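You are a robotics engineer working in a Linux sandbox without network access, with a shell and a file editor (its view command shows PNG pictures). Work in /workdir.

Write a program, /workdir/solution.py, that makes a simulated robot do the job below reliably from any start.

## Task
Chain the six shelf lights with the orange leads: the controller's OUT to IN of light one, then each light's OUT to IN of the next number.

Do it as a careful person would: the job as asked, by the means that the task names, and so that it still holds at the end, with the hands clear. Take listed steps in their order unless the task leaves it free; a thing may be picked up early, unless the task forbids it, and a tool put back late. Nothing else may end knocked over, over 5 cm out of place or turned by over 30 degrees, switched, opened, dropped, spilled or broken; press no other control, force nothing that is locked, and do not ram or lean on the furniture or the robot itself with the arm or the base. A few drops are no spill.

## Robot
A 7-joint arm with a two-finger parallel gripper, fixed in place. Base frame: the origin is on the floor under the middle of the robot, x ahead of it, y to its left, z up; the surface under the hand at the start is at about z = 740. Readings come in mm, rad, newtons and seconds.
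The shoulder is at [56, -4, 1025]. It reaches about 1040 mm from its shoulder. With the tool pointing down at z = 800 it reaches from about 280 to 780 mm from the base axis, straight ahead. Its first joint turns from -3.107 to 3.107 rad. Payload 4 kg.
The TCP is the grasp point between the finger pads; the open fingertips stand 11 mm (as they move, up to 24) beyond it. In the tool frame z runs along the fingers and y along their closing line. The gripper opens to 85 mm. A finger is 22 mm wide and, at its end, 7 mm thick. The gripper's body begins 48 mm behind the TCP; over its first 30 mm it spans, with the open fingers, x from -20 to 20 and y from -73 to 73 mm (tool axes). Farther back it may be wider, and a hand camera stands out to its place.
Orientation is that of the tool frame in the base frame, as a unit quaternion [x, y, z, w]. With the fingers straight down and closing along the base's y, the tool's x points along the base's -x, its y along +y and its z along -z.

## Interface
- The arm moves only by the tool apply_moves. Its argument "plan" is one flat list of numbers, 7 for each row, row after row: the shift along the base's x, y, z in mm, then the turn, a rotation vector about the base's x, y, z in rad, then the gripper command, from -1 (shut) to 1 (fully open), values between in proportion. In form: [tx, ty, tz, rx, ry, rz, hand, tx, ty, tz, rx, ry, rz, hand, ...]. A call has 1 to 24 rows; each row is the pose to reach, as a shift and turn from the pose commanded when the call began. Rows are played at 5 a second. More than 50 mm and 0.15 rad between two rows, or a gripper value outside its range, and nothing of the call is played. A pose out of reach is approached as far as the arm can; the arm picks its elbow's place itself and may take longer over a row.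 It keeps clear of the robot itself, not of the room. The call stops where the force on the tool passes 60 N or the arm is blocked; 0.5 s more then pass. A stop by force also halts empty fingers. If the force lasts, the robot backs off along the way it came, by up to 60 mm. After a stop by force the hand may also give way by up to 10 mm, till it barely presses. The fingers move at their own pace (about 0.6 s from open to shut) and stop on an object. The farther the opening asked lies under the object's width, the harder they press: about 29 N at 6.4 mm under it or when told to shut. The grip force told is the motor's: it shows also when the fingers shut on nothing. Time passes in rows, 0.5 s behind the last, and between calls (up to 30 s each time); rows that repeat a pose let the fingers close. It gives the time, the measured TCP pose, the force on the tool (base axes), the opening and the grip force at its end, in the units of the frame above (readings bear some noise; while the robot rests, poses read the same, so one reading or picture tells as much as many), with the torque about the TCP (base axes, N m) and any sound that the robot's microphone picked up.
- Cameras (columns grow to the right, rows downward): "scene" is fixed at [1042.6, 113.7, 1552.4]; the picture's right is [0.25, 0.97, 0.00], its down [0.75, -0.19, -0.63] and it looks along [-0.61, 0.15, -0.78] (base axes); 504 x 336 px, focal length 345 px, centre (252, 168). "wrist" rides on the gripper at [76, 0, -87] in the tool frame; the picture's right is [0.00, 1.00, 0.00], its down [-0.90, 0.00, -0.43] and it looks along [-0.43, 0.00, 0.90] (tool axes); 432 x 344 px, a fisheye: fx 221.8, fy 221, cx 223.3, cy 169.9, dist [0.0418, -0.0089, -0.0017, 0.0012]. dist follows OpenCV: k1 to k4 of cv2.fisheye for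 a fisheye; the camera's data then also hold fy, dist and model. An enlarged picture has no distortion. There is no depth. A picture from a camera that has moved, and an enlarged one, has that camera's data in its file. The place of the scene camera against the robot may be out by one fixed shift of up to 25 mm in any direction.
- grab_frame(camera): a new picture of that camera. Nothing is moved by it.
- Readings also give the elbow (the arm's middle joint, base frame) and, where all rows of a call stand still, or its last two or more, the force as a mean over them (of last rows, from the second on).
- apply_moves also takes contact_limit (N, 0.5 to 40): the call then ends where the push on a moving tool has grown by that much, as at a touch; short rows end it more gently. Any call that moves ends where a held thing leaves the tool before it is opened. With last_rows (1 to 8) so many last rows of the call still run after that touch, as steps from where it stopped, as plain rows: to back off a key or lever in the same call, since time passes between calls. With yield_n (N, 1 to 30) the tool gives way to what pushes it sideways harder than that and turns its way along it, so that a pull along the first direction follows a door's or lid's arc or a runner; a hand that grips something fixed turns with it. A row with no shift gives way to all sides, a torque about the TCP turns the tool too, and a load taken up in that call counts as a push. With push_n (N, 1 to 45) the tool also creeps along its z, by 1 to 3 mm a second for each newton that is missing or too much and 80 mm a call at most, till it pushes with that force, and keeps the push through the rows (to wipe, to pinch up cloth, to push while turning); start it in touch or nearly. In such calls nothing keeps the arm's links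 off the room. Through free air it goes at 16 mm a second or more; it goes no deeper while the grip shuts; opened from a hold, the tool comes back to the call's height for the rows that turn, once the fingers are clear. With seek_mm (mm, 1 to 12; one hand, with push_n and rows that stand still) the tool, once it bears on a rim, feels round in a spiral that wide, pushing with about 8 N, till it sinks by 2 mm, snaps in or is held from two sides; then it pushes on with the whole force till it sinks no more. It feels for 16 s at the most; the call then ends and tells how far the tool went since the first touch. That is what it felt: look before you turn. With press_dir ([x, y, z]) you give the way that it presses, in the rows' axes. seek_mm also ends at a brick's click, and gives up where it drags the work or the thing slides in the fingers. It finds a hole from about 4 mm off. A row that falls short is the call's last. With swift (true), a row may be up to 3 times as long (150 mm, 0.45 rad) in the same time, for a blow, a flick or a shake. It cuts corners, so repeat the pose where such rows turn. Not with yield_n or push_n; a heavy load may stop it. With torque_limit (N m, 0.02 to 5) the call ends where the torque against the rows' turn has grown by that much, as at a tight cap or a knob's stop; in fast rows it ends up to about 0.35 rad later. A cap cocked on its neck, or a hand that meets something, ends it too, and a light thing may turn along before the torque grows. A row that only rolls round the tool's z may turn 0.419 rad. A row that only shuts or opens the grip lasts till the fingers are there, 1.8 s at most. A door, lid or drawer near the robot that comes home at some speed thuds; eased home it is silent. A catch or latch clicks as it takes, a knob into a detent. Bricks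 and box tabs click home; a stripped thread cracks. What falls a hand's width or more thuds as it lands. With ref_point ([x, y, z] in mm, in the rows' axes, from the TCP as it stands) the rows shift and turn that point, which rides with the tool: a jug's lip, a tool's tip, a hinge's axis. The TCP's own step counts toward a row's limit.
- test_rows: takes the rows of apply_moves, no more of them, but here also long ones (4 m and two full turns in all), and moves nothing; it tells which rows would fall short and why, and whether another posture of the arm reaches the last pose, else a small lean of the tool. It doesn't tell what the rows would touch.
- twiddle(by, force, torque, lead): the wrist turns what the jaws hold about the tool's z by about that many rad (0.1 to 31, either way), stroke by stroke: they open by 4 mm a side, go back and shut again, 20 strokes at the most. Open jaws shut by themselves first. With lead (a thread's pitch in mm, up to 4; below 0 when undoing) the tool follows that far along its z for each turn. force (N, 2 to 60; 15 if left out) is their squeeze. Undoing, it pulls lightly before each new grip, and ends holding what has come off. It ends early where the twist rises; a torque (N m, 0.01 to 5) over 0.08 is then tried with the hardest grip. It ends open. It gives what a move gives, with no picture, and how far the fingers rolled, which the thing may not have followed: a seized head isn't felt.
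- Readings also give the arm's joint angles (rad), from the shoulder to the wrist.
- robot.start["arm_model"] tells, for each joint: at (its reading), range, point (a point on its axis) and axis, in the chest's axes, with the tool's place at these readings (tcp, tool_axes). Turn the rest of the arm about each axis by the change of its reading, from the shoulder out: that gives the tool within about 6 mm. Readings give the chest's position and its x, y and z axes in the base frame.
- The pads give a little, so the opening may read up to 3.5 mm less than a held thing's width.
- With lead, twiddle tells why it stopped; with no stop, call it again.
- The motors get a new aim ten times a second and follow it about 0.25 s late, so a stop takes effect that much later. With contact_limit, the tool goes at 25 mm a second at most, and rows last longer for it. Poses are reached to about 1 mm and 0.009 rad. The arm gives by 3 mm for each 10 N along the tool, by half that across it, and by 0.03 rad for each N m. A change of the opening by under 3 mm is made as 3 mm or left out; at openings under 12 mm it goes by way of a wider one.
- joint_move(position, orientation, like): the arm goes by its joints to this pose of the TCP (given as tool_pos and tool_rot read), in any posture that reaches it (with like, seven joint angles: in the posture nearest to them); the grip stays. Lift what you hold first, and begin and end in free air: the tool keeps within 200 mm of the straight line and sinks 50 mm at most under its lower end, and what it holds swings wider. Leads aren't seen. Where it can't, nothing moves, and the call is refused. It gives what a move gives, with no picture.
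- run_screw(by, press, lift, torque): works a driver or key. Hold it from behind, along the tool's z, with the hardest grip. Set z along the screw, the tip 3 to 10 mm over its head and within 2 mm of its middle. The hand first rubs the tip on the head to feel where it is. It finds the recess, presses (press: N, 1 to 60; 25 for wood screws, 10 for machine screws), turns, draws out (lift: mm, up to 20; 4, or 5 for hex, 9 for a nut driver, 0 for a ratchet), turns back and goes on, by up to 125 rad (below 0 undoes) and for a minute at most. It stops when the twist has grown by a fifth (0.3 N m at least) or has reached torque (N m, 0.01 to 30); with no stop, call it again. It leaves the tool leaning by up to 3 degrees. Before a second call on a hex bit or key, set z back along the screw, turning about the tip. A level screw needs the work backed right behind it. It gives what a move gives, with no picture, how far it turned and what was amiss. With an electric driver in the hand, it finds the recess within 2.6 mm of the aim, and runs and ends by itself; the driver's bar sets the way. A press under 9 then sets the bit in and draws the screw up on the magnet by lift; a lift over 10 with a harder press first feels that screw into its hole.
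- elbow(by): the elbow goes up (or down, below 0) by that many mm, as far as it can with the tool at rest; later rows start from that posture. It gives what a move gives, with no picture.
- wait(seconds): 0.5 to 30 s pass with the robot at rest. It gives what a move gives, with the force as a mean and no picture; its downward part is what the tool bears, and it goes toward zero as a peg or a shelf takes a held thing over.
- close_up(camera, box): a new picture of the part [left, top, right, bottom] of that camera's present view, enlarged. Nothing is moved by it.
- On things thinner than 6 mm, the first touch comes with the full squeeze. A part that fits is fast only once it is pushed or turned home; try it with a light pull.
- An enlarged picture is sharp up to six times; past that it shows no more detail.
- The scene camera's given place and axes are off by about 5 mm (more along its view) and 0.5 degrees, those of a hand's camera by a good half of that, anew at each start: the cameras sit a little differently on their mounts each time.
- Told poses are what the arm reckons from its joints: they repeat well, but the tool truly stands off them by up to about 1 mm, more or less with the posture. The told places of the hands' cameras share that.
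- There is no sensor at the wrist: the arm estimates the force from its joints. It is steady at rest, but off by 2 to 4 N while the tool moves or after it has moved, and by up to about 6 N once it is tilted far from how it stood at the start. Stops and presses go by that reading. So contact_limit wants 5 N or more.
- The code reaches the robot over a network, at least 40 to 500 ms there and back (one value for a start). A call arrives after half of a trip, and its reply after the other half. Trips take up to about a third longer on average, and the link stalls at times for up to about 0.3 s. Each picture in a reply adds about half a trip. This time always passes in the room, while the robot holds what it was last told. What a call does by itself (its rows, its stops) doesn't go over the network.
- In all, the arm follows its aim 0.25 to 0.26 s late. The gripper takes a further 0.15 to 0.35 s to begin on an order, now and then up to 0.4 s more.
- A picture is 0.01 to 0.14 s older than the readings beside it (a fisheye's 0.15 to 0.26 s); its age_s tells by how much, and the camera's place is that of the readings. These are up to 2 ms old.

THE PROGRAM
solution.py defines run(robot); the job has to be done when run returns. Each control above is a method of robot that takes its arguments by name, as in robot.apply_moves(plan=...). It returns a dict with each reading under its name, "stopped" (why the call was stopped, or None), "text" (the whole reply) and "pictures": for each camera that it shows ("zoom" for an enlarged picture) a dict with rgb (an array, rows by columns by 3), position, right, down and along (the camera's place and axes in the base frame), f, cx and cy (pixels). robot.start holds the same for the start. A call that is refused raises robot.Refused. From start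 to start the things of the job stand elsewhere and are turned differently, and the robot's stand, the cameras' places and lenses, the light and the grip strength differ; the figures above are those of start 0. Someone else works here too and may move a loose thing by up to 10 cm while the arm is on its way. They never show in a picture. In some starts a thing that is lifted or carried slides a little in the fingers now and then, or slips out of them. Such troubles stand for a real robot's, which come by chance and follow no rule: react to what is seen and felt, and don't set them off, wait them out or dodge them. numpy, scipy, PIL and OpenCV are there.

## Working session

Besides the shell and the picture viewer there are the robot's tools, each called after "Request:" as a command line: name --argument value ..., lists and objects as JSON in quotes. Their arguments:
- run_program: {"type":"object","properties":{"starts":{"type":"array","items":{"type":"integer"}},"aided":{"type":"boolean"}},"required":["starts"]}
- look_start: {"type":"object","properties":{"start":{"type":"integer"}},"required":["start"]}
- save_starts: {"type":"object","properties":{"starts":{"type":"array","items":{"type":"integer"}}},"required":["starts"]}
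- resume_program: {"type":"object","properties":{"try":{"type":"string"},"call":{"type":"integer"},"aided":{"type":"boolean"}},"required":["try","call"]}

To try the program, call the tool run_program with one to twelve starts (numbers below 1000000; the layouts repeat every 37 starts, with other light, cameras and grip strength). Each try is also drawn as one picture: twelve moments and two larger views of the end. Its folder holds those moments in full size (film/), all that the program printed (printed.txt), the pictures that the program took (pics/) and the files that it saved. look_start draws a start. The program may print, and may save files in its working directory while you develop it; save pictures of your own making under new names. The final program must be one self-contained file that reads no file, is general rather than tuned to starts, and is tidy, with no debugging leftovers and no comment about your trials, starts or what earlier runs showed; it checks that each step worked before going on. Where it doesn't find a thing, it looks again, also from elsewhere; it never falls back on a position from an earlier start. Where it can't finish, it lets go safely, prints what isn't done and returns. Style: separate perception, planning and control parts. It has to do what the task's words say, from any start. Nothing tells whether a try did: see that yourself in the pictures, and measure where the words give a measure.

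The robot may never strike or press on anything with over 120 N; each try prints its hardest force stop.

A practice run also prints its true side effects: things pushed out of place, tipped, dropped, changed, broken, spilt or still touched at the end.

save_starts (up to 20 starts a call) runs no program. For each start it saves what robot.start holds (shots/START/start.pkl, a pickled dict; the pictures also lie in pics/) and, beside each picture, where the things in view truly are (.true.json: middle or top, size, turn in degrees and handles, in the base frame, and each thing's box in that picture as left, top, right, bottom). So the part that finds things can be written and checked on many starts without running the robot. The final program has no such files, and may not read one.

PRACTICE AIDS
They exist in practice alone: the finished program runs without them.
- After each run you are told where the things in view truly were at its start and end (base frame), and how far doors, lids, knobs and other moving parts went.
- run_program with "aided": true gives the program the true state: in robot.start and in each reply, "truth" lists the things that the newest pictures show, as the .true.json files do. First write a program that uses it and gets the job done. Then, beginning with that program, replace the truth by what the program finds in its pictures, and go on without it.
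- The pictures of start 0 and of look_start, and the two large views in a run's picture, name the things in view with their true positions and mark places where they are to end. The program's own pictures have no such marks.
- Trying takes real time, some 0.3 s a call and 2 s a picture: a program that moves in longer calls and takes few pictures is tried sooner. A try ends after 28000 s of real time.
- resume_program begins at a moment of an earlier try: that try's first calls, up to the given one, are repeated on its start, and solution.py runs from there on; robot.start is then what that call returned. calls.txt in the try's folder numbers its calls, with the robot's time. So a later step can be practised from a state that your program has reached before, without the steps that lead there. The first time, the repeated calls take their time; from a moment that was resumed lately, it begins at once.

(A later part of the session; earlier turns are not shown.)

```bash
cd /workdir && wc -l src/*.py
```

```text
   266 src/10_base.py
    80 src/20_view.py
   343 src/30_board.py
   365 src/40_leads.py
    54 src/50_reach.py
   418 src/55_plan.py
   163 src/60_arm.py
   399 src/70_job.py
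  2088 total
```

```bash
cd /workdir && cat src/10_base.py src/60_arm.py
```

```text
"""Chain six shelf lights with the orange leads.

Perception reads the board and rebuilds plugs and cords in space from several
hand-camera views.  Planning chooses leads, grips and the lean of the hand.
Control moves the arm, seats the plugs and checks every step.

A plug is held slantwise, its pin toward the camera side of the hand, so that
it can be taken from the table and pushed down into a socket with one grip.
Lengths are in mm, angles in rad, places in the base frame.
"""
import itertools
import re
from collections import Counter
from dataclasses import dataclass, replace
from functools import cached_property, lru_cache
from operator import attrgetter, itemgetter

import cv2
import numpy as np
from scipy import ndimage
from scipy.optimize import least_squares, linear_sum_assignment
from scipy.sparse.csgraph import connected_components
from scipy.spatial import cKDTree
from scipy.spatial.distance import pdist
from scipy.spatial.transform import Rotation

DEG = np.pi / 180
UP = np.array([0.0, 0.0, 1.0])

# The robot.
SURFACE_GUESS = 740.0
SHOULDER = np.array([60.0, 0.0, 1025.0])
UPPER_ARM, FOREARM, WRIST_TO_TCP = 421.0, 314.0, 310.0
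WRIST_BEND_LIMIT = 1.95
FULL_GAP = 85.0
FINGERTIP, FINGER_HALF_WIDTH = 24.0, 11.0
CAMERA_AT = np.array([76.0, 0.0, -87.0])
CAMERA_PITCH = np.arcsin(0.43)

# A plug, along its axis from its middle, and its cord.
PIN_TIP, BODY_FRONT, BODY_REAR, TAIL_END = 22.0, 13.0, -13.0, -21.0
BODY_HALF, BODY_ROUNDING, PIN_RADIUS = 6.0, 1.8, 2.6
CORD_RADIUS, CORD_LENGTH = 2.0, 249.0
PIN_LENGTH = PIN_TIP - BODY_FRONT

# The board.
TOP_HEIGHT, PLATE_HEIGHT = 36.5, 12.0
LENS_DIAMETER, LENS_HEIGHT, SOCKET_SPACING = 18.0, 1.5, 72.0


class StepFailed(Exception):
    """A step did not have the result that it was meant to have."""


# --------------------------------------------------------------------------
# Geometry
# --------------------------------------------------------------------------

def norm(v):
    return np.linalg.norm(v, axis=-1)


def unit(v):
    v = np.asarray(v, float)
    return v / np.maximum(norm(v), 1e-9)[..., None]


def level(v):
    return np.asarray(v, float) * [1, 1, 0]


def heading(angle):
    return np.array([np.cos(angle), np.sin(angle), 0.0])


def bearing(v):
    return float(np.arctan2(v[1], v[0]))


def outward(point):
    """The bearing of a point as seen from the shoulder."""
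    return bearing(point - SHOULDER)


def wrap(angle, around=0.0):
    return around + (angle - around + np.pi) % (2 * np.pi) - np.pi


def turn(rotvec):
    return Rotation.from_rotvec(rotvec).as_matrix()


def box_distance(offset, half):
    """Signed distance of points from a box, given their offset from its middle."""
    q = np.abs(offset) - half
    return norm(np.maximum(q, 0)) + np.minimum(q.max(axis=-1), 0)


def first_hit(eye, rays, boxes):
    """How far rays go before they meet one of the boxes, each given by two corners."""
    inverse = 1 / np.moveaxis(rays + 1e-9, -1, 0).astype(np.float32, order="C")
    distance = np.full(rays.shape[:-1], np.inf, np.float32)
    for corners in (boxes - eye).astype(np.float32):
        first, second = corners.reshape(2, 3, *[1] * distance.ndim) * inverse
        enter, leave = np.minimum(first, second).max(axis=0), np.maximum(first, second).min(axis=0)
        distance = np.where((0 < enter) & (enter < leave), np.minimum(distance, enter), distance)
    return distance


def nearest_distance(points, cloud):
    if len(cloud) == 0:
        return np.full(np.shape(points)[:-1], np.inf)
    return cKDTree(cloud).query(points)[0]


class Pose:
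    """A TCP pose.  Azimuth is the bearing of the hand's camera side, counted
    on without wrapping; tilt swings the fingers toward it; roll, sideways."""

    DOWN = np.diag([1.0, -1.0, -1.0])

    def __init__(self, position, azimuth, tilt=0.0, roll=0.0):
        self.position = np.array(position, float)
        self.angles = np.array([azimuth, tilt, roll], float)
        self.azimuth, self.tilt, self.roll = self.angles
        self.axes = Rotation.from_euler("ZXY", [azimuth, roll, -tilt]).as_matrix() @ self.DOWN

    @classmethod
    def from_axes(cls, position, axes, azimuth_near):
        azimuth, roll, pitch = Rotation.from_matrix(axes @ cls.DOWN).as_euler("ZXY")
        return cls(position, wrap(azimuth, azimuth_near), -pitch, roll)

    @classmethod
    def placing(cls, tool_point, at, *angles):
        """The pose that brings a point of the tool frame to a given place."""
        return cls(at - cls(at, *angles).axes @ tool_point, *angles)

    def shifted(self, by):
        return Pose(self.position + by, *self.angles)

    def at_height(self, z):
        return self.shifted(UP * (z - self.position[2]))

    def toward(self, other, share):
        return Pose(self.position + share * (other.position - self.position),
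                    *(self.angles + share * (other.angles - self.angles)))

    def to_base(self, points):
        return self.position + points @ self.axes.T

    def to_tool(self, points):
        return (points - self.position) @ self.axes


def densify(poses, step, swing):
    """The poses after the first, filled in so that no step is longer than asked."""
    dense = []
    for a, b in zip(poses, poses[1:]):
        change = np.abs(b.angles - a.angles)
        angle = np.hypot(change[0] + 0.5 * change[1] * (abs(a.roll) + abs(b.roll)), norm(change[1:]))
        count = int(max(norm(b.position - a.position) / step, angle / swing)) + 1
        dense += [a.toward(b, (i + 1) / count) for i in range(count)]
    return dense


@dataclass(eq=False)
class Plug:
    """A plug's middle and axes; the third axis runs toward the pin.  `misfit` tells
    how badly it matches the pictures and `blur`, how loosely they fix its place."""
    centre: np.ndarray
    axes: np.ndarray
    misfit: float = 0.0
    blur: float = 0.0

    @classmethod
    def along(cls, centre, direction, roll=0.0):
        direction = unit(direction)
        side = np.cross(UP, direction)
        side = turn(direction * roll) @ unit(side if norm(side) > 1e-3 else [0, 1, 0])
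        return cls(np.array(centre, float), np.column_stack([np.cross(side, direction), side, direction]))

    @property
    def direction(self):
        return self.axes[:, 2]

    def point(self, s):
        return self.centre + np.multiply.outer(s, self.direction)

    def in_tool(self, pose):
        return Plug(pose.to_tool(self.centre), pose.axes.T @ self.axes)

    def in_base(self, pose):
        return Plug(pose.to_base(self.centre), pose.axes @ self.axes)


def seated_plug(socket, roll=0.0):
    return Plug.along(socket + UP * (BODY_FRONT - 0.5), -UP, roll)


def lying_plug(place, angle, table):
    return Plug.along(level(place) + UP * (table + BODY_HALF), heading(angle))


def body_points(plugs):
    return np.reshape([plug.point(np.linspace(BODY_REAR + 3, BODY_FRONT - 3, 5)) for plug in plugs], (-1, 3))


@dataclass(eq=False)
class Lead:
    """Two plugs and the line of the cord from the first to the second."""
    plugs: tuple
    cord: np.ndarray
    doubt: float = 0.0

    @classmethod
    def stub(cls, plug):
        """A lead of which only one plug is known."""
        return cls((plug, plug), plug.point(np.array([TAIL_END])))

    def has(self, plug):
        return any(norm(own.centre - plug.centre) < 8 for own in self.plugs)

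    def reversed(self):
        return Lead(self.plugs[::-1], self.cord[::-1], self.doubt)

    @property
    def points(self):
        return np.vstack([body_points(self.plugs), self.cord])


def points_of(leads):
    return np.concatenate([np.zeros((0, 3)), *(lead.points for lead in leads)])


class HandShape:
    """The hand as boxes in the tool frame, each given by two corners."""

    FINGER = np.array([[[-11, 0, -14], [11, 8, FINGERTIP]], [[-13, 0, -30], [13, 20, -11]],
                       [[-13, 10, -48], [13, 33, -18]], [[-19, 4, -70], [19, 18, -28]]], float)
    BODY = np.array([[[-13, 25, -100], [13, 65, -48]], [[-13, -65, -100], [13, -25, -48]],
                     [[-20, -40, -80], [20, 40, -63]], [[-40, -40, -330], [40, 40, -78]],
                     [[-58, -20, -120], [-36, 20, -78]], [[60, -17, -120], [98, 17, -82]],
                     [[40, -17, -135], [85, 17, -105]], [[38, -46, -175], [74, 46, -141]]], float)

    @classmethod
    def fingers(cls, gap):
        one = cls.FINGER + [0, gap / 2, 0]
        return np.concatenate([one, np.sort(one * [1, -1, 1], axis=1)])

    @classmethod
    def boxes(cls, gap):
        return np.concatenate([cls.fingers(gap), cls.BODY])

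    @classmethod
    @lru_cache(None)
    def skin(cls, gap):
        """Points along the edges of the boxes."""
        points = []
        for low, high in cls.boxes(gap):
            spacing = 11 if high[2] > -20 else 25
            ticks = [np.linspace(a, b, int((b - a) / spacing) + 2) for a, b in zip(low, high)]
            grid = np.array(list(itertools.product(*ticks)))
            points.append(grid[((grid == low) | (grid == high)).sum(axis=1) >= 2])
        return np.concatenate(points)


# --------------------------------------------------------------------------
# Control: arm and camera
# --------------------------------------------------------------------------

class Arm:
    """Moves the tool along lists of poses; keeps the newest readings and counts the sounds heard."""

    MAX_ROWS = 24

    def __init__(self, robot):
        self.robot = robot
        self.opening, self.heard = FULL_GAP, Counter()
        start = robot.start
        self.note(start, outward(np.array(start["tool_pos"])) + start["joint angles"][6])

    def call(self, control, **arguments):
        try:
            return getattr(self.robot, control)(**arguments)
        except self.robot.Refused as refusal:
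            raise StepFailed(f"the robot refused {control}") from refusal

    def note(self, reply, azimuth_near):
        axes = Rotation.from_quat(reply["tool_rot"]).as_matrix()
        self.pose = Pose.from_axes(reply["tool_pos"], axes, azimuth_near)
        self.gap = reply["finger_gap"]
        self.heard.update(re.findall(r"\w+", " ".join(re.findall(r"^heard.*", reply["text"], re.MULTILINE))))
        return reply

    def rows(self, poses):
        rows, last = [], np.zeros(3)
        for pose in poses:
            short = Rotation.from_matrix(pose.axes @ self.pose.axes.T).as_rotvec()
            last = min(short, short - 2 * np.pi * unit(short), key=lambda w: norm(w - last))
            rows.append([*(pose.position - self.pose.position), *last, 2 * self.opening / FULL_GAP - 1])
        return np.round(rows, 4)

    def play(self, poses, **options):
        reply = self.call("apply_moves", plan=self.rows(poses).ravel().tolist(), **options)
        return self.note(reply, (self.pose.azimuth + poses[-1].azimuth) / 2)

    def follow(self, poses, step=35.0, settle=0, **options):
        """Go through the poses; tell whether the last one was reached."""
        todo = densify([self.pose, *poses], step, 0.115) + [poses[-1]] * settle
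        while todo:
            turns = norm(self.rows(todo[:self.MAX_ROWS])[:, 3:6])
            count = int(np.argmax(turns > 1.8)) or len(turns)
            reply = self.play(todo[:count], **options)
            if reply["stopped"] or not self.is_at(todo[count - 1]):
                return False
            todo = todo[count:]
        return True

    def is_at(self, pose):
        angle = Rotation.from_matrix(pose.axes @ self.pose.axes.T).magnitude()
        return norm(pose.position - self.pose.position) < 8 and angle < 0.03

    def can_follow(self, poses):
        dense = densify([self.pose, *poses], 250, 0.4)
        while len(dense) > self.MAX_ROWS:
            states = np.array([np.r_[pose.position, 200 * pose.angles] for pose in [self.pose, *dense]])
            steps = norm(np.diff(states, axis=0))
            del dense[np.argmin(1.1 * (steps[1:] + steps[:-1]) - norm(states[2:] - states[:-2]))]
        try:
            return "would fall short" not in self.robot.test_rows(plan=self.rows(dense).ravel().tolist())["text"]
        except self.robot.Refused:
            return False

    def set_opening(self, opening):
        if opening != self.opening:
            self.opening = opening
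            self.play([self.pose] * 2)

    def press_down(self, force):
        """Push straight down till the force is met, and ease off."""
        rows = [self.pose.shifted(-UP * 1.7 * (i + 1)) for i in range(self.MAX_ROWS)]
        if not self.play(rows, contact_limit=force)["stopped"]:
            self.play([self.pose.shifted(self.pose.position - rows[-1].position)] * 2)

    def reposture(self, pose):
        """Go to a pose in free air by the joints, ending with the elbow up."""
        base = outward(pose.position)
        posture = [base, 0.6, 0.0, 1.4, 0.0, 1.1, float(np.clip(pose.azimuth - base, -3, 3))]
        try:
            reply = self.robot.joint_move(position=pose.position.tolist(), like=posture,
                                          orientation=Rotation.from_matrix(pose.axes).as_quat().tolist())
        except self.robot.Refused:
            return False
        self.note(reply, pose.azimuth)
        return self.is_at(pose)

    def travel(self, pose, settle=0):
        """Move the empty hand between poses that are high above the work."""
        if self.can_follow([pose]) and self.follow([pose], settle=settle):
            return True
        return self.reposture(pose) and self.follow([pose], settle=settle)


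class HandCamera:
    """Takes enlarged pictures of chosen places with the camera on the hand."""

    FREE_VIEW = np.array([[-1.0, -0.88], [1.0, 0.15]])

    def __init__(self, arm):
        self.arm = arm
        self.lens = arm.call("grab_frame", camera="wrist")["pictures"]["wrist"]
        self.mount, self.white = np.zeros(6), np.ones(3)
        told = View(self.lens)
        self.place, self.axes = arm.pose.to_tool(told.position), arm.pose.axes.T @ told.axes

    def slopes(self, points):
        local = (self.arm.pose.to_tool(points) - self.place) @ self.axes - self.mount[:3]
        return local[..., :2] / np.maximum(local[..., 2:], 1.0)

    def square(self, middle, half):
        corners = fisheye_pixels(self.lens, middle + half * np.array([[-1, -1], [1, -1], [-1, 1], [1, 1]]))
        xs, ys = np.sort(np.clip(corners, 0, self.lens["rgb"].shape[1::-1]), axis=0).T
        box = [int(xs[1]), int(ys[1]), int(np.ceil(xs[2])), int(np.ceil(ys[2]))]
        return self.arm.call("close_up", camera="wrist", box=box)["pictures"]["zoom"]

    def detail(self, point, radius):
        """A view of what lies within a radius of a point, fingers and all."""
        depth = (self.arm.pose.to_tool(point) - self.place) @ self.axes[:, 2]
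        return View(self.square(self.slopes(point), radius / depth), self.mount, self.white, (self.arm.pose, self.arm.gap))

    def cover(self, points):
        """A view of the given points, as far as the open fingers leave them free."""
        slopes = self.slopes(points)
        low, high = np.clip([slopes.min(axis=0), slopes.max(axis=0)], *self.FREE_VIEW)
        width, height = np.maximum(high - low, 0.2)
        count = 2 if width > max(0.9, 1.2 * height) else 1
        half = max(width / count + 0.04, height) / 2
        middle = (low + high) / 2
        shifts = (np.arange(count) - (count - 1) / 2) * width / count
        picture = stitch([self.square(middle + [shift, 0], half) for shift in shifts])
        last_row = int(picture["cy"] + picture["f"] * self.FREE_VIEW[1, 1])
        return View({**picture, "rgb": picture["rgb"][:max(last_row, 8)]}, self.mount, self.white)

    def tour(self, poses, points):
        """Views of the given points from each of the poses that can be reached."""
        self.arm.opening = FULL_GAP
        return [self.cover(points) for pose in poses if self.arm.travel(pose, settle=2)]


class SceneCamera:
    """Takes enlarged pictures of chosen places with the fixed camera."""

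    def __init__(self, arm):
        self.arm = arm
        self.mount, self.white = np.zeros(6), np.ones(3)
        self.whole = self.overview()

    def overview(self):
        return View(self.arm.call("grab_frame", camera="scene")["pictures"]["scene"], self.mount, self.white)

    def cover(self, points):
        pixels = View(self.whole.picture, self.mount).project(points)[0]
        size = np.array(self.whole.rgb.shape[1::-1])
        low = np.clip(np.floor(pixels.min(axis=0)), 0, size - 24)
        high = np.clip(np.ceil(pixels.max(axis=0)), low + 24, size)
        picture = self.arm.call("close_up", camera="scene", box=[int(v) for v in (*low, *high)])["pictures"]["zoom"]
        return View(picture, self.mount, self.white, (self.arm.pose, self.arm.gap))
```

```bash
cd /workdir && cat src/70_job.py
```

```text
# --------------------------------------------------------------------------
# Control: handling a plug
# --------------------------------------------------------------------------

class Hand:
    """Takes plugs, carries them and pushes them home."""

    FREE_HEIGHT = 235.0
    FIRM_PUSH, HARD_PUSH = 24.0, 38.0

    def __init__(self, arm, camera, board):
        self.arm, self.camera, self.board = arm, camera, board

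    def above(self, pose):
        height = max(pose.position[2], self.board.table + self.FREE_HEIGHT)
        return drawn_in(Pose(level(pose.position) + UP * height, pose.azimuth, np.clip(pose.tilt, -25 * DEG, 25 * DEG)))

    @property
    def holds_plug(self):
        return self.arm.opening == 0 and GRIP_GAP - 2.5 < self.arm.gap < GRIP_GAP * np.sqrt(2)

    def get_ready(self, plan):
        """Go to above the plug, in a posture from which the whole plan can be followed."""
        arm, hover = self.arm, drawn_in(plan.grip.backed(APPROACH), 5)
        course = [hover, *plan.course, plan.course[-1].shifted(-UP * (HOVER + PIN_LENGTH))]
        arm.opening = FULL_GAP / 2
        if arm.travel(self.above(hover)) and arm.can_follow(course):
            return True
        return arm.reposture(self.above(hover)) and arm.can_follow(course)

    def aimed(self, grip):
        """The grip, corrected by a look at the plug from close by."""
        sighting = Sighting([self.camera.detail(grip.plug.centre, 45)], self.board)
        seen = sighting.refined([grip.plug], hold=(0.1, 0.1, 10, 1000, 1000, 30))[0]
        shift = seen.centre - grip.plug.centre
        if norm(shift) > 6 or seen.misfit > 1.2 or seen.direction @ grip.plug.direction < np.cos(14 * DEG):
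            raise StepFailed("the plug is not where it was seen")
        return replace(grip, plug=Plug(seen.centre, grip.plug.axes), pose=grip.pose.shifted(shift))

    def take(self, grip):
        """Close the fingers on a plug; give its place in the tool frame."""
        arm = self.arm
        if not arm.follow([drawn_in(grip.backed(APPROACH), 5)], step=25, settle=3):
            raise StepFailed("the way to the plug is blocked")
        grip = self.aimed(grip)
        arm.set_opening(grip.gap)
        arm.follow([grip.backed(25)], step=15)
        arm.follow([grip.pose], step=5, settle=1, contact_limit=8)
        if norm(arm.pose.position - grip.pose.position) > 5:
            raise StepFailed("the fingers do not get round the plug")
        held = replace(grip, pose=arm.pose).held
        arm.set_opening(0)
        if not self.holds_plug:
            raise StepFailed("the fingers did not close on the plug's body")
        return held

    def carry(self, way):
        arrived = self.arm.follow(way, step=14, settle=3)
        if not self.holds_plug:
            raise StepFailed("the plug slipped out of the fingers")
        if not arrived:
            raise StepFailed("the plug's way is blocked")

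    def push_home(self, held, socket):
        """Push the held plug into a socket till it snaps, feeling for the hole if need be."""
        arm, snaps = self.arm, self.arm.heard["snap"]
        start = plugging_pose(held, socket + 2 * UP, arm.pose.azimuth)

        def entered():
            offset = held.in_base(arm.pose).point(PIN_TIP) - socket
            return offset[2] < -3 and norm(level(offset)) < 10

        if not entered():
            arm.follow([start], step=5, settle=1, contact_limit=8)
        arm.press_down(self.FIRM_PUSH)
        if arm.heard["snap"] == snaps and not entered():
            arm.follow([start], step=5, settle=1)
            arm.play([arm.pose] * 3, push_n=18, seek_mm=8, press_dir=[0, 0, -1])
        if arm.heard["snap"] == snaps:
            if not entered() or not self.holds_plug:
                raise StepFailed("the plug does not find its socket")
            arm.press_down(self.HARD_PUSH)
        return arm.heard["snap"] > snaps

    def put_back(self, plan):
        """Take a plug that is still held back along its way, to where it was picked up."""
        arm = self.arm
        course = densify([plan.grip.pose, *plan.course], 30, 0.3)
        passed = np.argmin([norm(pose.position - arm.pose.position) + 100 * norm(pose.angles - arm.pose.angles) for pose in course])
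        if arm.opening == 0 and arm.gap > 1.5 and norm(arm.pose.position - plan.grip.pose.position) > 12:
            if arm.follow(course[passed:0:-1] + [plan.grip.pose.shifted(20 * UP)], step=14) and self.board.distance_beside(plan.grip.plug.centre) > 0:
                arm.follow([plan.grip.pose.shifted(4 * UP)], step=5, contact_limit=8)

    def let_go(self):
        """Open the fingers and draw them out from among the cords."""
        arm = self.arm
        if arm.opening == 0:
            room = self.board.distance_beside(arm.pose.to_base(UP * FINGERTIP)) - 20
            arm.set_opening(np.clip(2 * room, OPEN_GAPS[1], 52))
        if arm.pose.position[2] < self.board.table + self.FREE_HEIGHT - 10:
            back = drawn_in(arm.pose.shifted(45 * unit(UP - 2 * arm.pose.axes[:, 2])), 0)
            arm.follow([back], step=12)
            arm.follow([self.above(back.shifted(-50 * back.axes[:, 2]))], step=20)


# --------------------------------------------------------------------------
# Control: looking about
# --------------------------------------------------------------------------

class Lookout:
    """Moves the cameras so as to find the board and to keep track of the leads."""

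    def __init__(self, arm):
        self.arm = arm
        self.camera, self.scene = HandCamera(arm), SceneCamera(arm)
        self.board = self.bench = self.table = None
        self.phases = itertools.count(0.0, 2.4)
        self.table_views, self.lying = [], np.zeros((0, 3))

    def wide_views(self):
        """Views in which to look for the board: the scene camera's, then the hand camera's as well, from all round."""
        for angle in np.array([0, 40, -40, 20, -20]) * DEG:
            place = rough_board_place(self.scene.overview())
            if place is not None:
                yield self.scene.cover(ring(place, 380))
            target = level(SHOULDER) + 520 * heading(angle) + UP * SURFACE_GUESS
            yield from self.camera.tour(viewpoints(target, SURFACE_GUESS + 480, 1, 0), ring(target, 500))

    def find_board(self):
        """Find the board and tell its sockets apart; tell whether that has worked."""
        for view in self.wide_views():
            place = rough_board_place(view)
            if place is not None:
                try:
                    self.study_board(np.mean(find_lenses(view, place) or [place], axis=0))
                    return True
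                except StepFailed as failure:
                    print(f"Looking for the lights: {failure}; looking again.")
        return False

    def study_board(self, middle):
        poses = viewpoints(middle, middle[2] + 315, 6, 24 * DEG, next(self.phases), 100 * DEG)
        pictures = [view.picture for view in self.camera.tour(poses, ring(middle, 215))]
        mount, holes = calibrate(pictures, middle)
        views = [View(picture, mount) for picture in pictures]
        self.board = read_board(views, holes)
        self.bench, self.camera.mount, self.camera.white = Bench(self.board), mount, white_of(views, self.board)

    def follow_board(self, views):
        """Find the board anew if the views show that it has moved."""
        board = self.board
        misses = board.misses(*board_marks(views, board.middle))
        if len(misses) >= 2 and np.median(misses) > 1:
            poses = viewpoints(board.middle, board.top + 360, 5, 20 * DEG, next(self.phases))
            views = self.camera.tour(poses, ring(board.middle, 215 + min(5 * np.median(misses), 90)))
            self.bench.move_with_board(*board.move_onto(*board_marks(views, board.middle)))

    def step_aside(self):
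        """Take the arm out of the scene camera's view of the work."""
        out = outward(self.board.middle)
        side = out + 35 * DEG * np.sign(wrap(out - outward(self.scene.whole.position)))
        self.arm.travel(Pose(level(SHOULDER) + 340 * heading(side) + UP * (self.board.table + 330), side))

    def look(self, points, count=4):
        """Look at some points from several sides, and learn what lies there."""
        middle = (points.min(axis=0) + points.max(axis=0)) / 2
        height = self.board.table + np.clip(2.0 * norm(points - middle).max() + 60, 340, 440)
        around = (points[:, None] + ring(np.zeros(3), 45, 6)).reshape(-1, 3)
        views = self.camera.tour(viewpoints(middle, height, count, 22 * DEG, next(self.phases)), around)
        if len(views) >= 2:
            self.follow_board(views)
            self.bench.update(Sighting(views, self.board))
        return views

    def look_at_sockets(self, numbers, radius=60.0):
        sockets = self.board.sockets[numbers]
        self.look(np.vstack([sockets, *(ring(socket + 50 * UP, radius, 6) for socket in sockets)]))

    def look_round(self, place, radius):
        self.look(np.vstack([ring(level(place) + UP * self.board.table, radius), level(place) + UP * (self.board.top + 70)]), 5)

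    def look_at_board(self):
        for half in np.array_split(np.argsort(self.board.local(self.board.sockets)[:, 0]), 2):
            self.look_at_sockets(half, 30)

    def survey(self):
        """Look closely wherever the scene camera shows orange that is no part of a known lead."""
        board, bench = self.board, self.bench
        self.step_aside()
        picture = self.scene.cover(board.corners(0) + UP * TOP_HEIGHT).picture
        if self.table is None:
            self.scene.mount = fit_scene_mount(picture, board)
            self.scene.white = white_of([View(picture, self.scene.mount)], board)
        scene = View(picture, self.scene.mount)
        spots = np.concatenate([orange_spots(self.scene.cover(ring(corner, 260)), board) for corner in board.corners(10)])
        visits = np.zeros(len(spots))
        for _ in range(8):
            known = scene.on_level(scene.project(points_of(bench.leads))[0], board.table + BODY_HALF)
            open_spots = (nearest_distance(spots, known) > 25) & (visits < 2)
            if len(bench.leads) >= len(board.links) or open_spots.sum() < 10:
                break
            patch = biggest_patch(spots[open_spots])
            near = nearest_distance(spots, patch) < 20
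            again = int(visits[near].min())
            self.table_views += self.look(np.vstack([patch, ring(patch.mean(axis=0), 170 * again)]), 3 + again)
            visits += near
        self.map_table()

    def search(self):
        """Look at the board and all round it with the hand camera, till a loose lead is found."""
        corners = self.board.corners(70)
        for place in [self.board.middle, *(corners + np.roll(corners, 1, axis=0)) / 2, *corners]:
            if not self.bench.loose:
                self.look_round(place, 200)
        self.map_table()

    def map_table(self):
        points = points_of(self.bench.loose)
        self.lying = np.vstack([self.lying, points[np.abs(points[:, 2] - self.board.table - 4) < 6]])
        self.table = Table(self.table_views[:16], self.board, self.lying)


# --------------------------------------------------------------------------
# Control: the job
# --------------------------------------------------------------------------

class Job:
    """Joins the links of the chain one after the other, going by what the cameras show."""

    MOST_STEPS = 30

    def __init__(self, arm, lookout):
        self.arm, self.lookout, self.board, self.bench = arm, lookout, lookout.board, lookout.bench
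        self.hand = Hand(arm, lookout.camera, self.board)
        self.snapped = set()
        self.tried, self.vain_looks = [], 0
        self.surveyed = False

    @property
    def open_links(self):
        return [link for link in self.board.links if link not in self.bench.arches or {2 * link, 2 * link + 1} - self.snapped]

    def choose(self, *choices):
        """The best plan.  Each choice is a surcharge and its plans, which are made only if they may win."""
        best = []
        for surcharge, plans in sorted(choices, key=FIRST):
            if not best or best[0][0] > surcharge + 2:
                best = cheapest(best + [(surcharge + plan.cost + sum(map(plan.likeness, self.tried)), plan) for plan in plans], 1)
        return best[0][1] if best else None

    def move_plug(self, plan):
        hand, number = self.hand, plan.socket
        try:
            held = hand.take(plan.grip)
            self.snapped.discard(self.bench.socket_of(plan.grip.plug))
            if plan.way:
                self.bench.forget(plan.grip.plug)
                hand.carry(plan.way)
            if number is not None and hand.push_home(held, self.board.sockets[number]):
                self.snapped.add(number)
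                self.bench.standing[number] = Plug(seated_plug(self.board.sockets[number]).centre, held.in_base(self.arm.pose).axes)
        except StepFailed:
            hand.put_back(plan)
            place = plan.grip.held.in_base(self.arm.pose).centre
            hand.let_go()
            self.surveyed = False
            self.lookout.look_round(place, 150)
            raise
        hand.let_go()

    def carry_out(self, plan):
        """Move a plug as planned and look at the result."""
        bench, plug = self.bench, plan.grip.plug
        self.tried.append(plan)
        if not self.hand.get_ready(plan):
            raise StepFailed("the arm cannot follow the plan")
        pops_due = self.arm.heard["pop"] + (bench.socket_of(plug) in self.snapped)
        ends = {bench.socket_of(end) for lead in bench.leads if lead.has(plug) for end in lead.plugs}
        anchor = plan.socket if plan.socket is not None else min(ends - {None, bench.socket_of(plug)}, default=None)
        self.move_plug(plan)
        if plan.lay is None:
            self.lookout.look_at_sockets([anchor, anchor ^ 1])
        elif anchor is None:
            self.lookout.look(plan.lay.point(np.array([0, -CORD_LENGTH - 50])))
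        else:
            socket = self.board.sockets[anchor]
            self.lookout.look(np.vstack([socket, socket + 85 * UP, ring(plan.lay.centre, 45), ring((socket + plan.lay.centre) / 2, 60)]))
        if self.arm.heard["pop"] > pops_due:
            self.check_seats()

    def check_seats(self):
        """Look at all sockets; a plug that is gone or stands proud of the others no longer counts as snapped in."""
        self.lookout.look_at_board()
        heights = {number: plug.centre[2] for number, plug in enumerate(self.bench.standing) if plug}
        self.snapped &= {number for number, height in heights.items() if height < np.median(list(heights.values())) + 3}

    def begin_link(self, link, planner):
        """A plan for a link whose sockets are both empty; or a look, where more has to be known."""
        bench = self.bench
        if not self.surveyed and len(bench.leads) < len(self.board.links):
            self.surveyed = True
            self.lookout.survey()
            return None
        leads = [way for lead in bench.loose for way in (lead, lead.reversed())]
        strays = list(map(Lead.stub, bench.strays))
        plan = self.choose((0, planner.opening(link, leads)), (12, planner.fetching(leads)),
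                           (12, planner.opening(link, strays)), (24, planner.fetching(strays)))
        if plan is None:
            bench.leads = [lead for lead in bench.leads if lead not in bench.loose]
            self.lookout.survey()
            self.lookout.search()
        return plan

    def trace_link(self, planner, filled):
        """Find out where the cord from a link's filled sockets goes.  Two plugs whose cords are hidden
        belong together if no other plug is within reach; a single one is taken out again."""
        bench, sockets = self.bench, self.board.sockets[filled]
        if self.vain_looks < 3:
            self.vain_looks += 1
            self.lookout.look_round(sockets.mean(axis=0), (270 - 50 * self.vain_looks) / len(filled))
        elif len(filled) == 2 and nearest_distance(sockets, body_points(bench.strays)).min() > CORD_LENGTH:
            bench.leads.append(Lead(tuple(bench.standing[number] for number in filled), np.linspace(*sockets, 20) + 90 * UP))
        else:
            return self.choose((0, planner.fetching([Lead.stub(bench.standing[filled[0]])])))
        return None

    def finish_link(self, link, planner, anchor):
        """A plan for a link whose lead stands in the socket `anchor`."""
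        bench, lead = self.bench, self.bench.lead_from(anchor)
        if bench.standing[anchor ^ 1]:
            return self.choose((0, planner.fetching([lead])))
        plan = self.choose((0, planner.closing(anchor)), (6, planner.relaying(anchor)), (24, planner.opening(link, [lead])))
        if plan is None:
            bench.forget(lead.plugs[1])
        return plan

    def reseat(self, planner, number):
        """A plan for a plug that stands in its socket but has not snapped in: push it home or,
        if that fails or a cord is pinched under it, take it out and lay it on the table."""
        bench, lead = self.bench, self.bench.lead_from(number)
        pinched = nearest_distance(self.board.sockets[number], bench.obstacles(lead.plugs[0]).cord) < 10
        removal = planner.relaying(number ^ 1) if number // 2 in bench.arches else planner.fetching([lead])
        plan = self.choose((20 * pinched, planner.pressing(number)), (8, removal))
        if plan is None:
            self.lookout.look_at_sockets([number])
        return plan

    def next_plan(self, link):
        bench, planner = self.bench, Planner(self.bench, self.lookout.table)
        self.snapped &= {number for number, plug in enumerate(bench.standing) if plug}
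        filled = [number for number in (2 * link, 2 * link + 1) if bench.standing[number]]
        traced = sorted(filter(bench.lead_from, filled), key=lambda number: number in self.snapped)
        if not filled:
            return self.begin_link(link, planner)
        if not traced:
            return self.trace_link(planner, filled)
        if traced[0] not in self.snapped:
            return self.reseat(planner, traced[0])
        return self.finish_link(link, planner, traced[0])

    def advance(self, link):
        """Do the next thing toward joining a link: a look, or one move of a plug."""
        plan = self.next_plan(link)
        if plan and plan.grip.plug.blur > Bench.SHARP and self.vain_looks < 5:
            self.vain_looks += 1
            leads = [lead for lead in self.bench.leads if lead.has(plan.grip.plug)]
            self.lookout.look(np.vstack([points_of(leads), ring(plan.grip.plug.centre, 30)]))
        elif plan:
            self.vain_looks = 0
            self.carry_out(plan)

    def work(self):
        steps = Counter()
        while self.open_links and steps[self.open_links[0]] < self.MOST_STEPS:
            link = self.open_links[0]
            steps[link] += 1
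            try:
                self.advance(link)
                if link not in self.open_links:
                    self.tried, self.surveyed = [], False
                if not self.open_links:
                    self.check_seats()
            except StepFailed as failure:
                print(f"Lead to light {link + 1}: {failure}; trying again.")


def run(robot):
    arm = Arm(robot)
    lookout = Lookout(arm)
    if not lookout.find_board():
        print("Not done: the lights were not found, so no lead is plugged in.")
        return
    job = Job(arm, lookout)
    try:
        job.work()
    finally:
        job.hand.let_go()
    for link in job.open_links:
        print(f"Not done: the lead from {f'light {link}' if link else 'the controller'} to light {link + 1}.")
```

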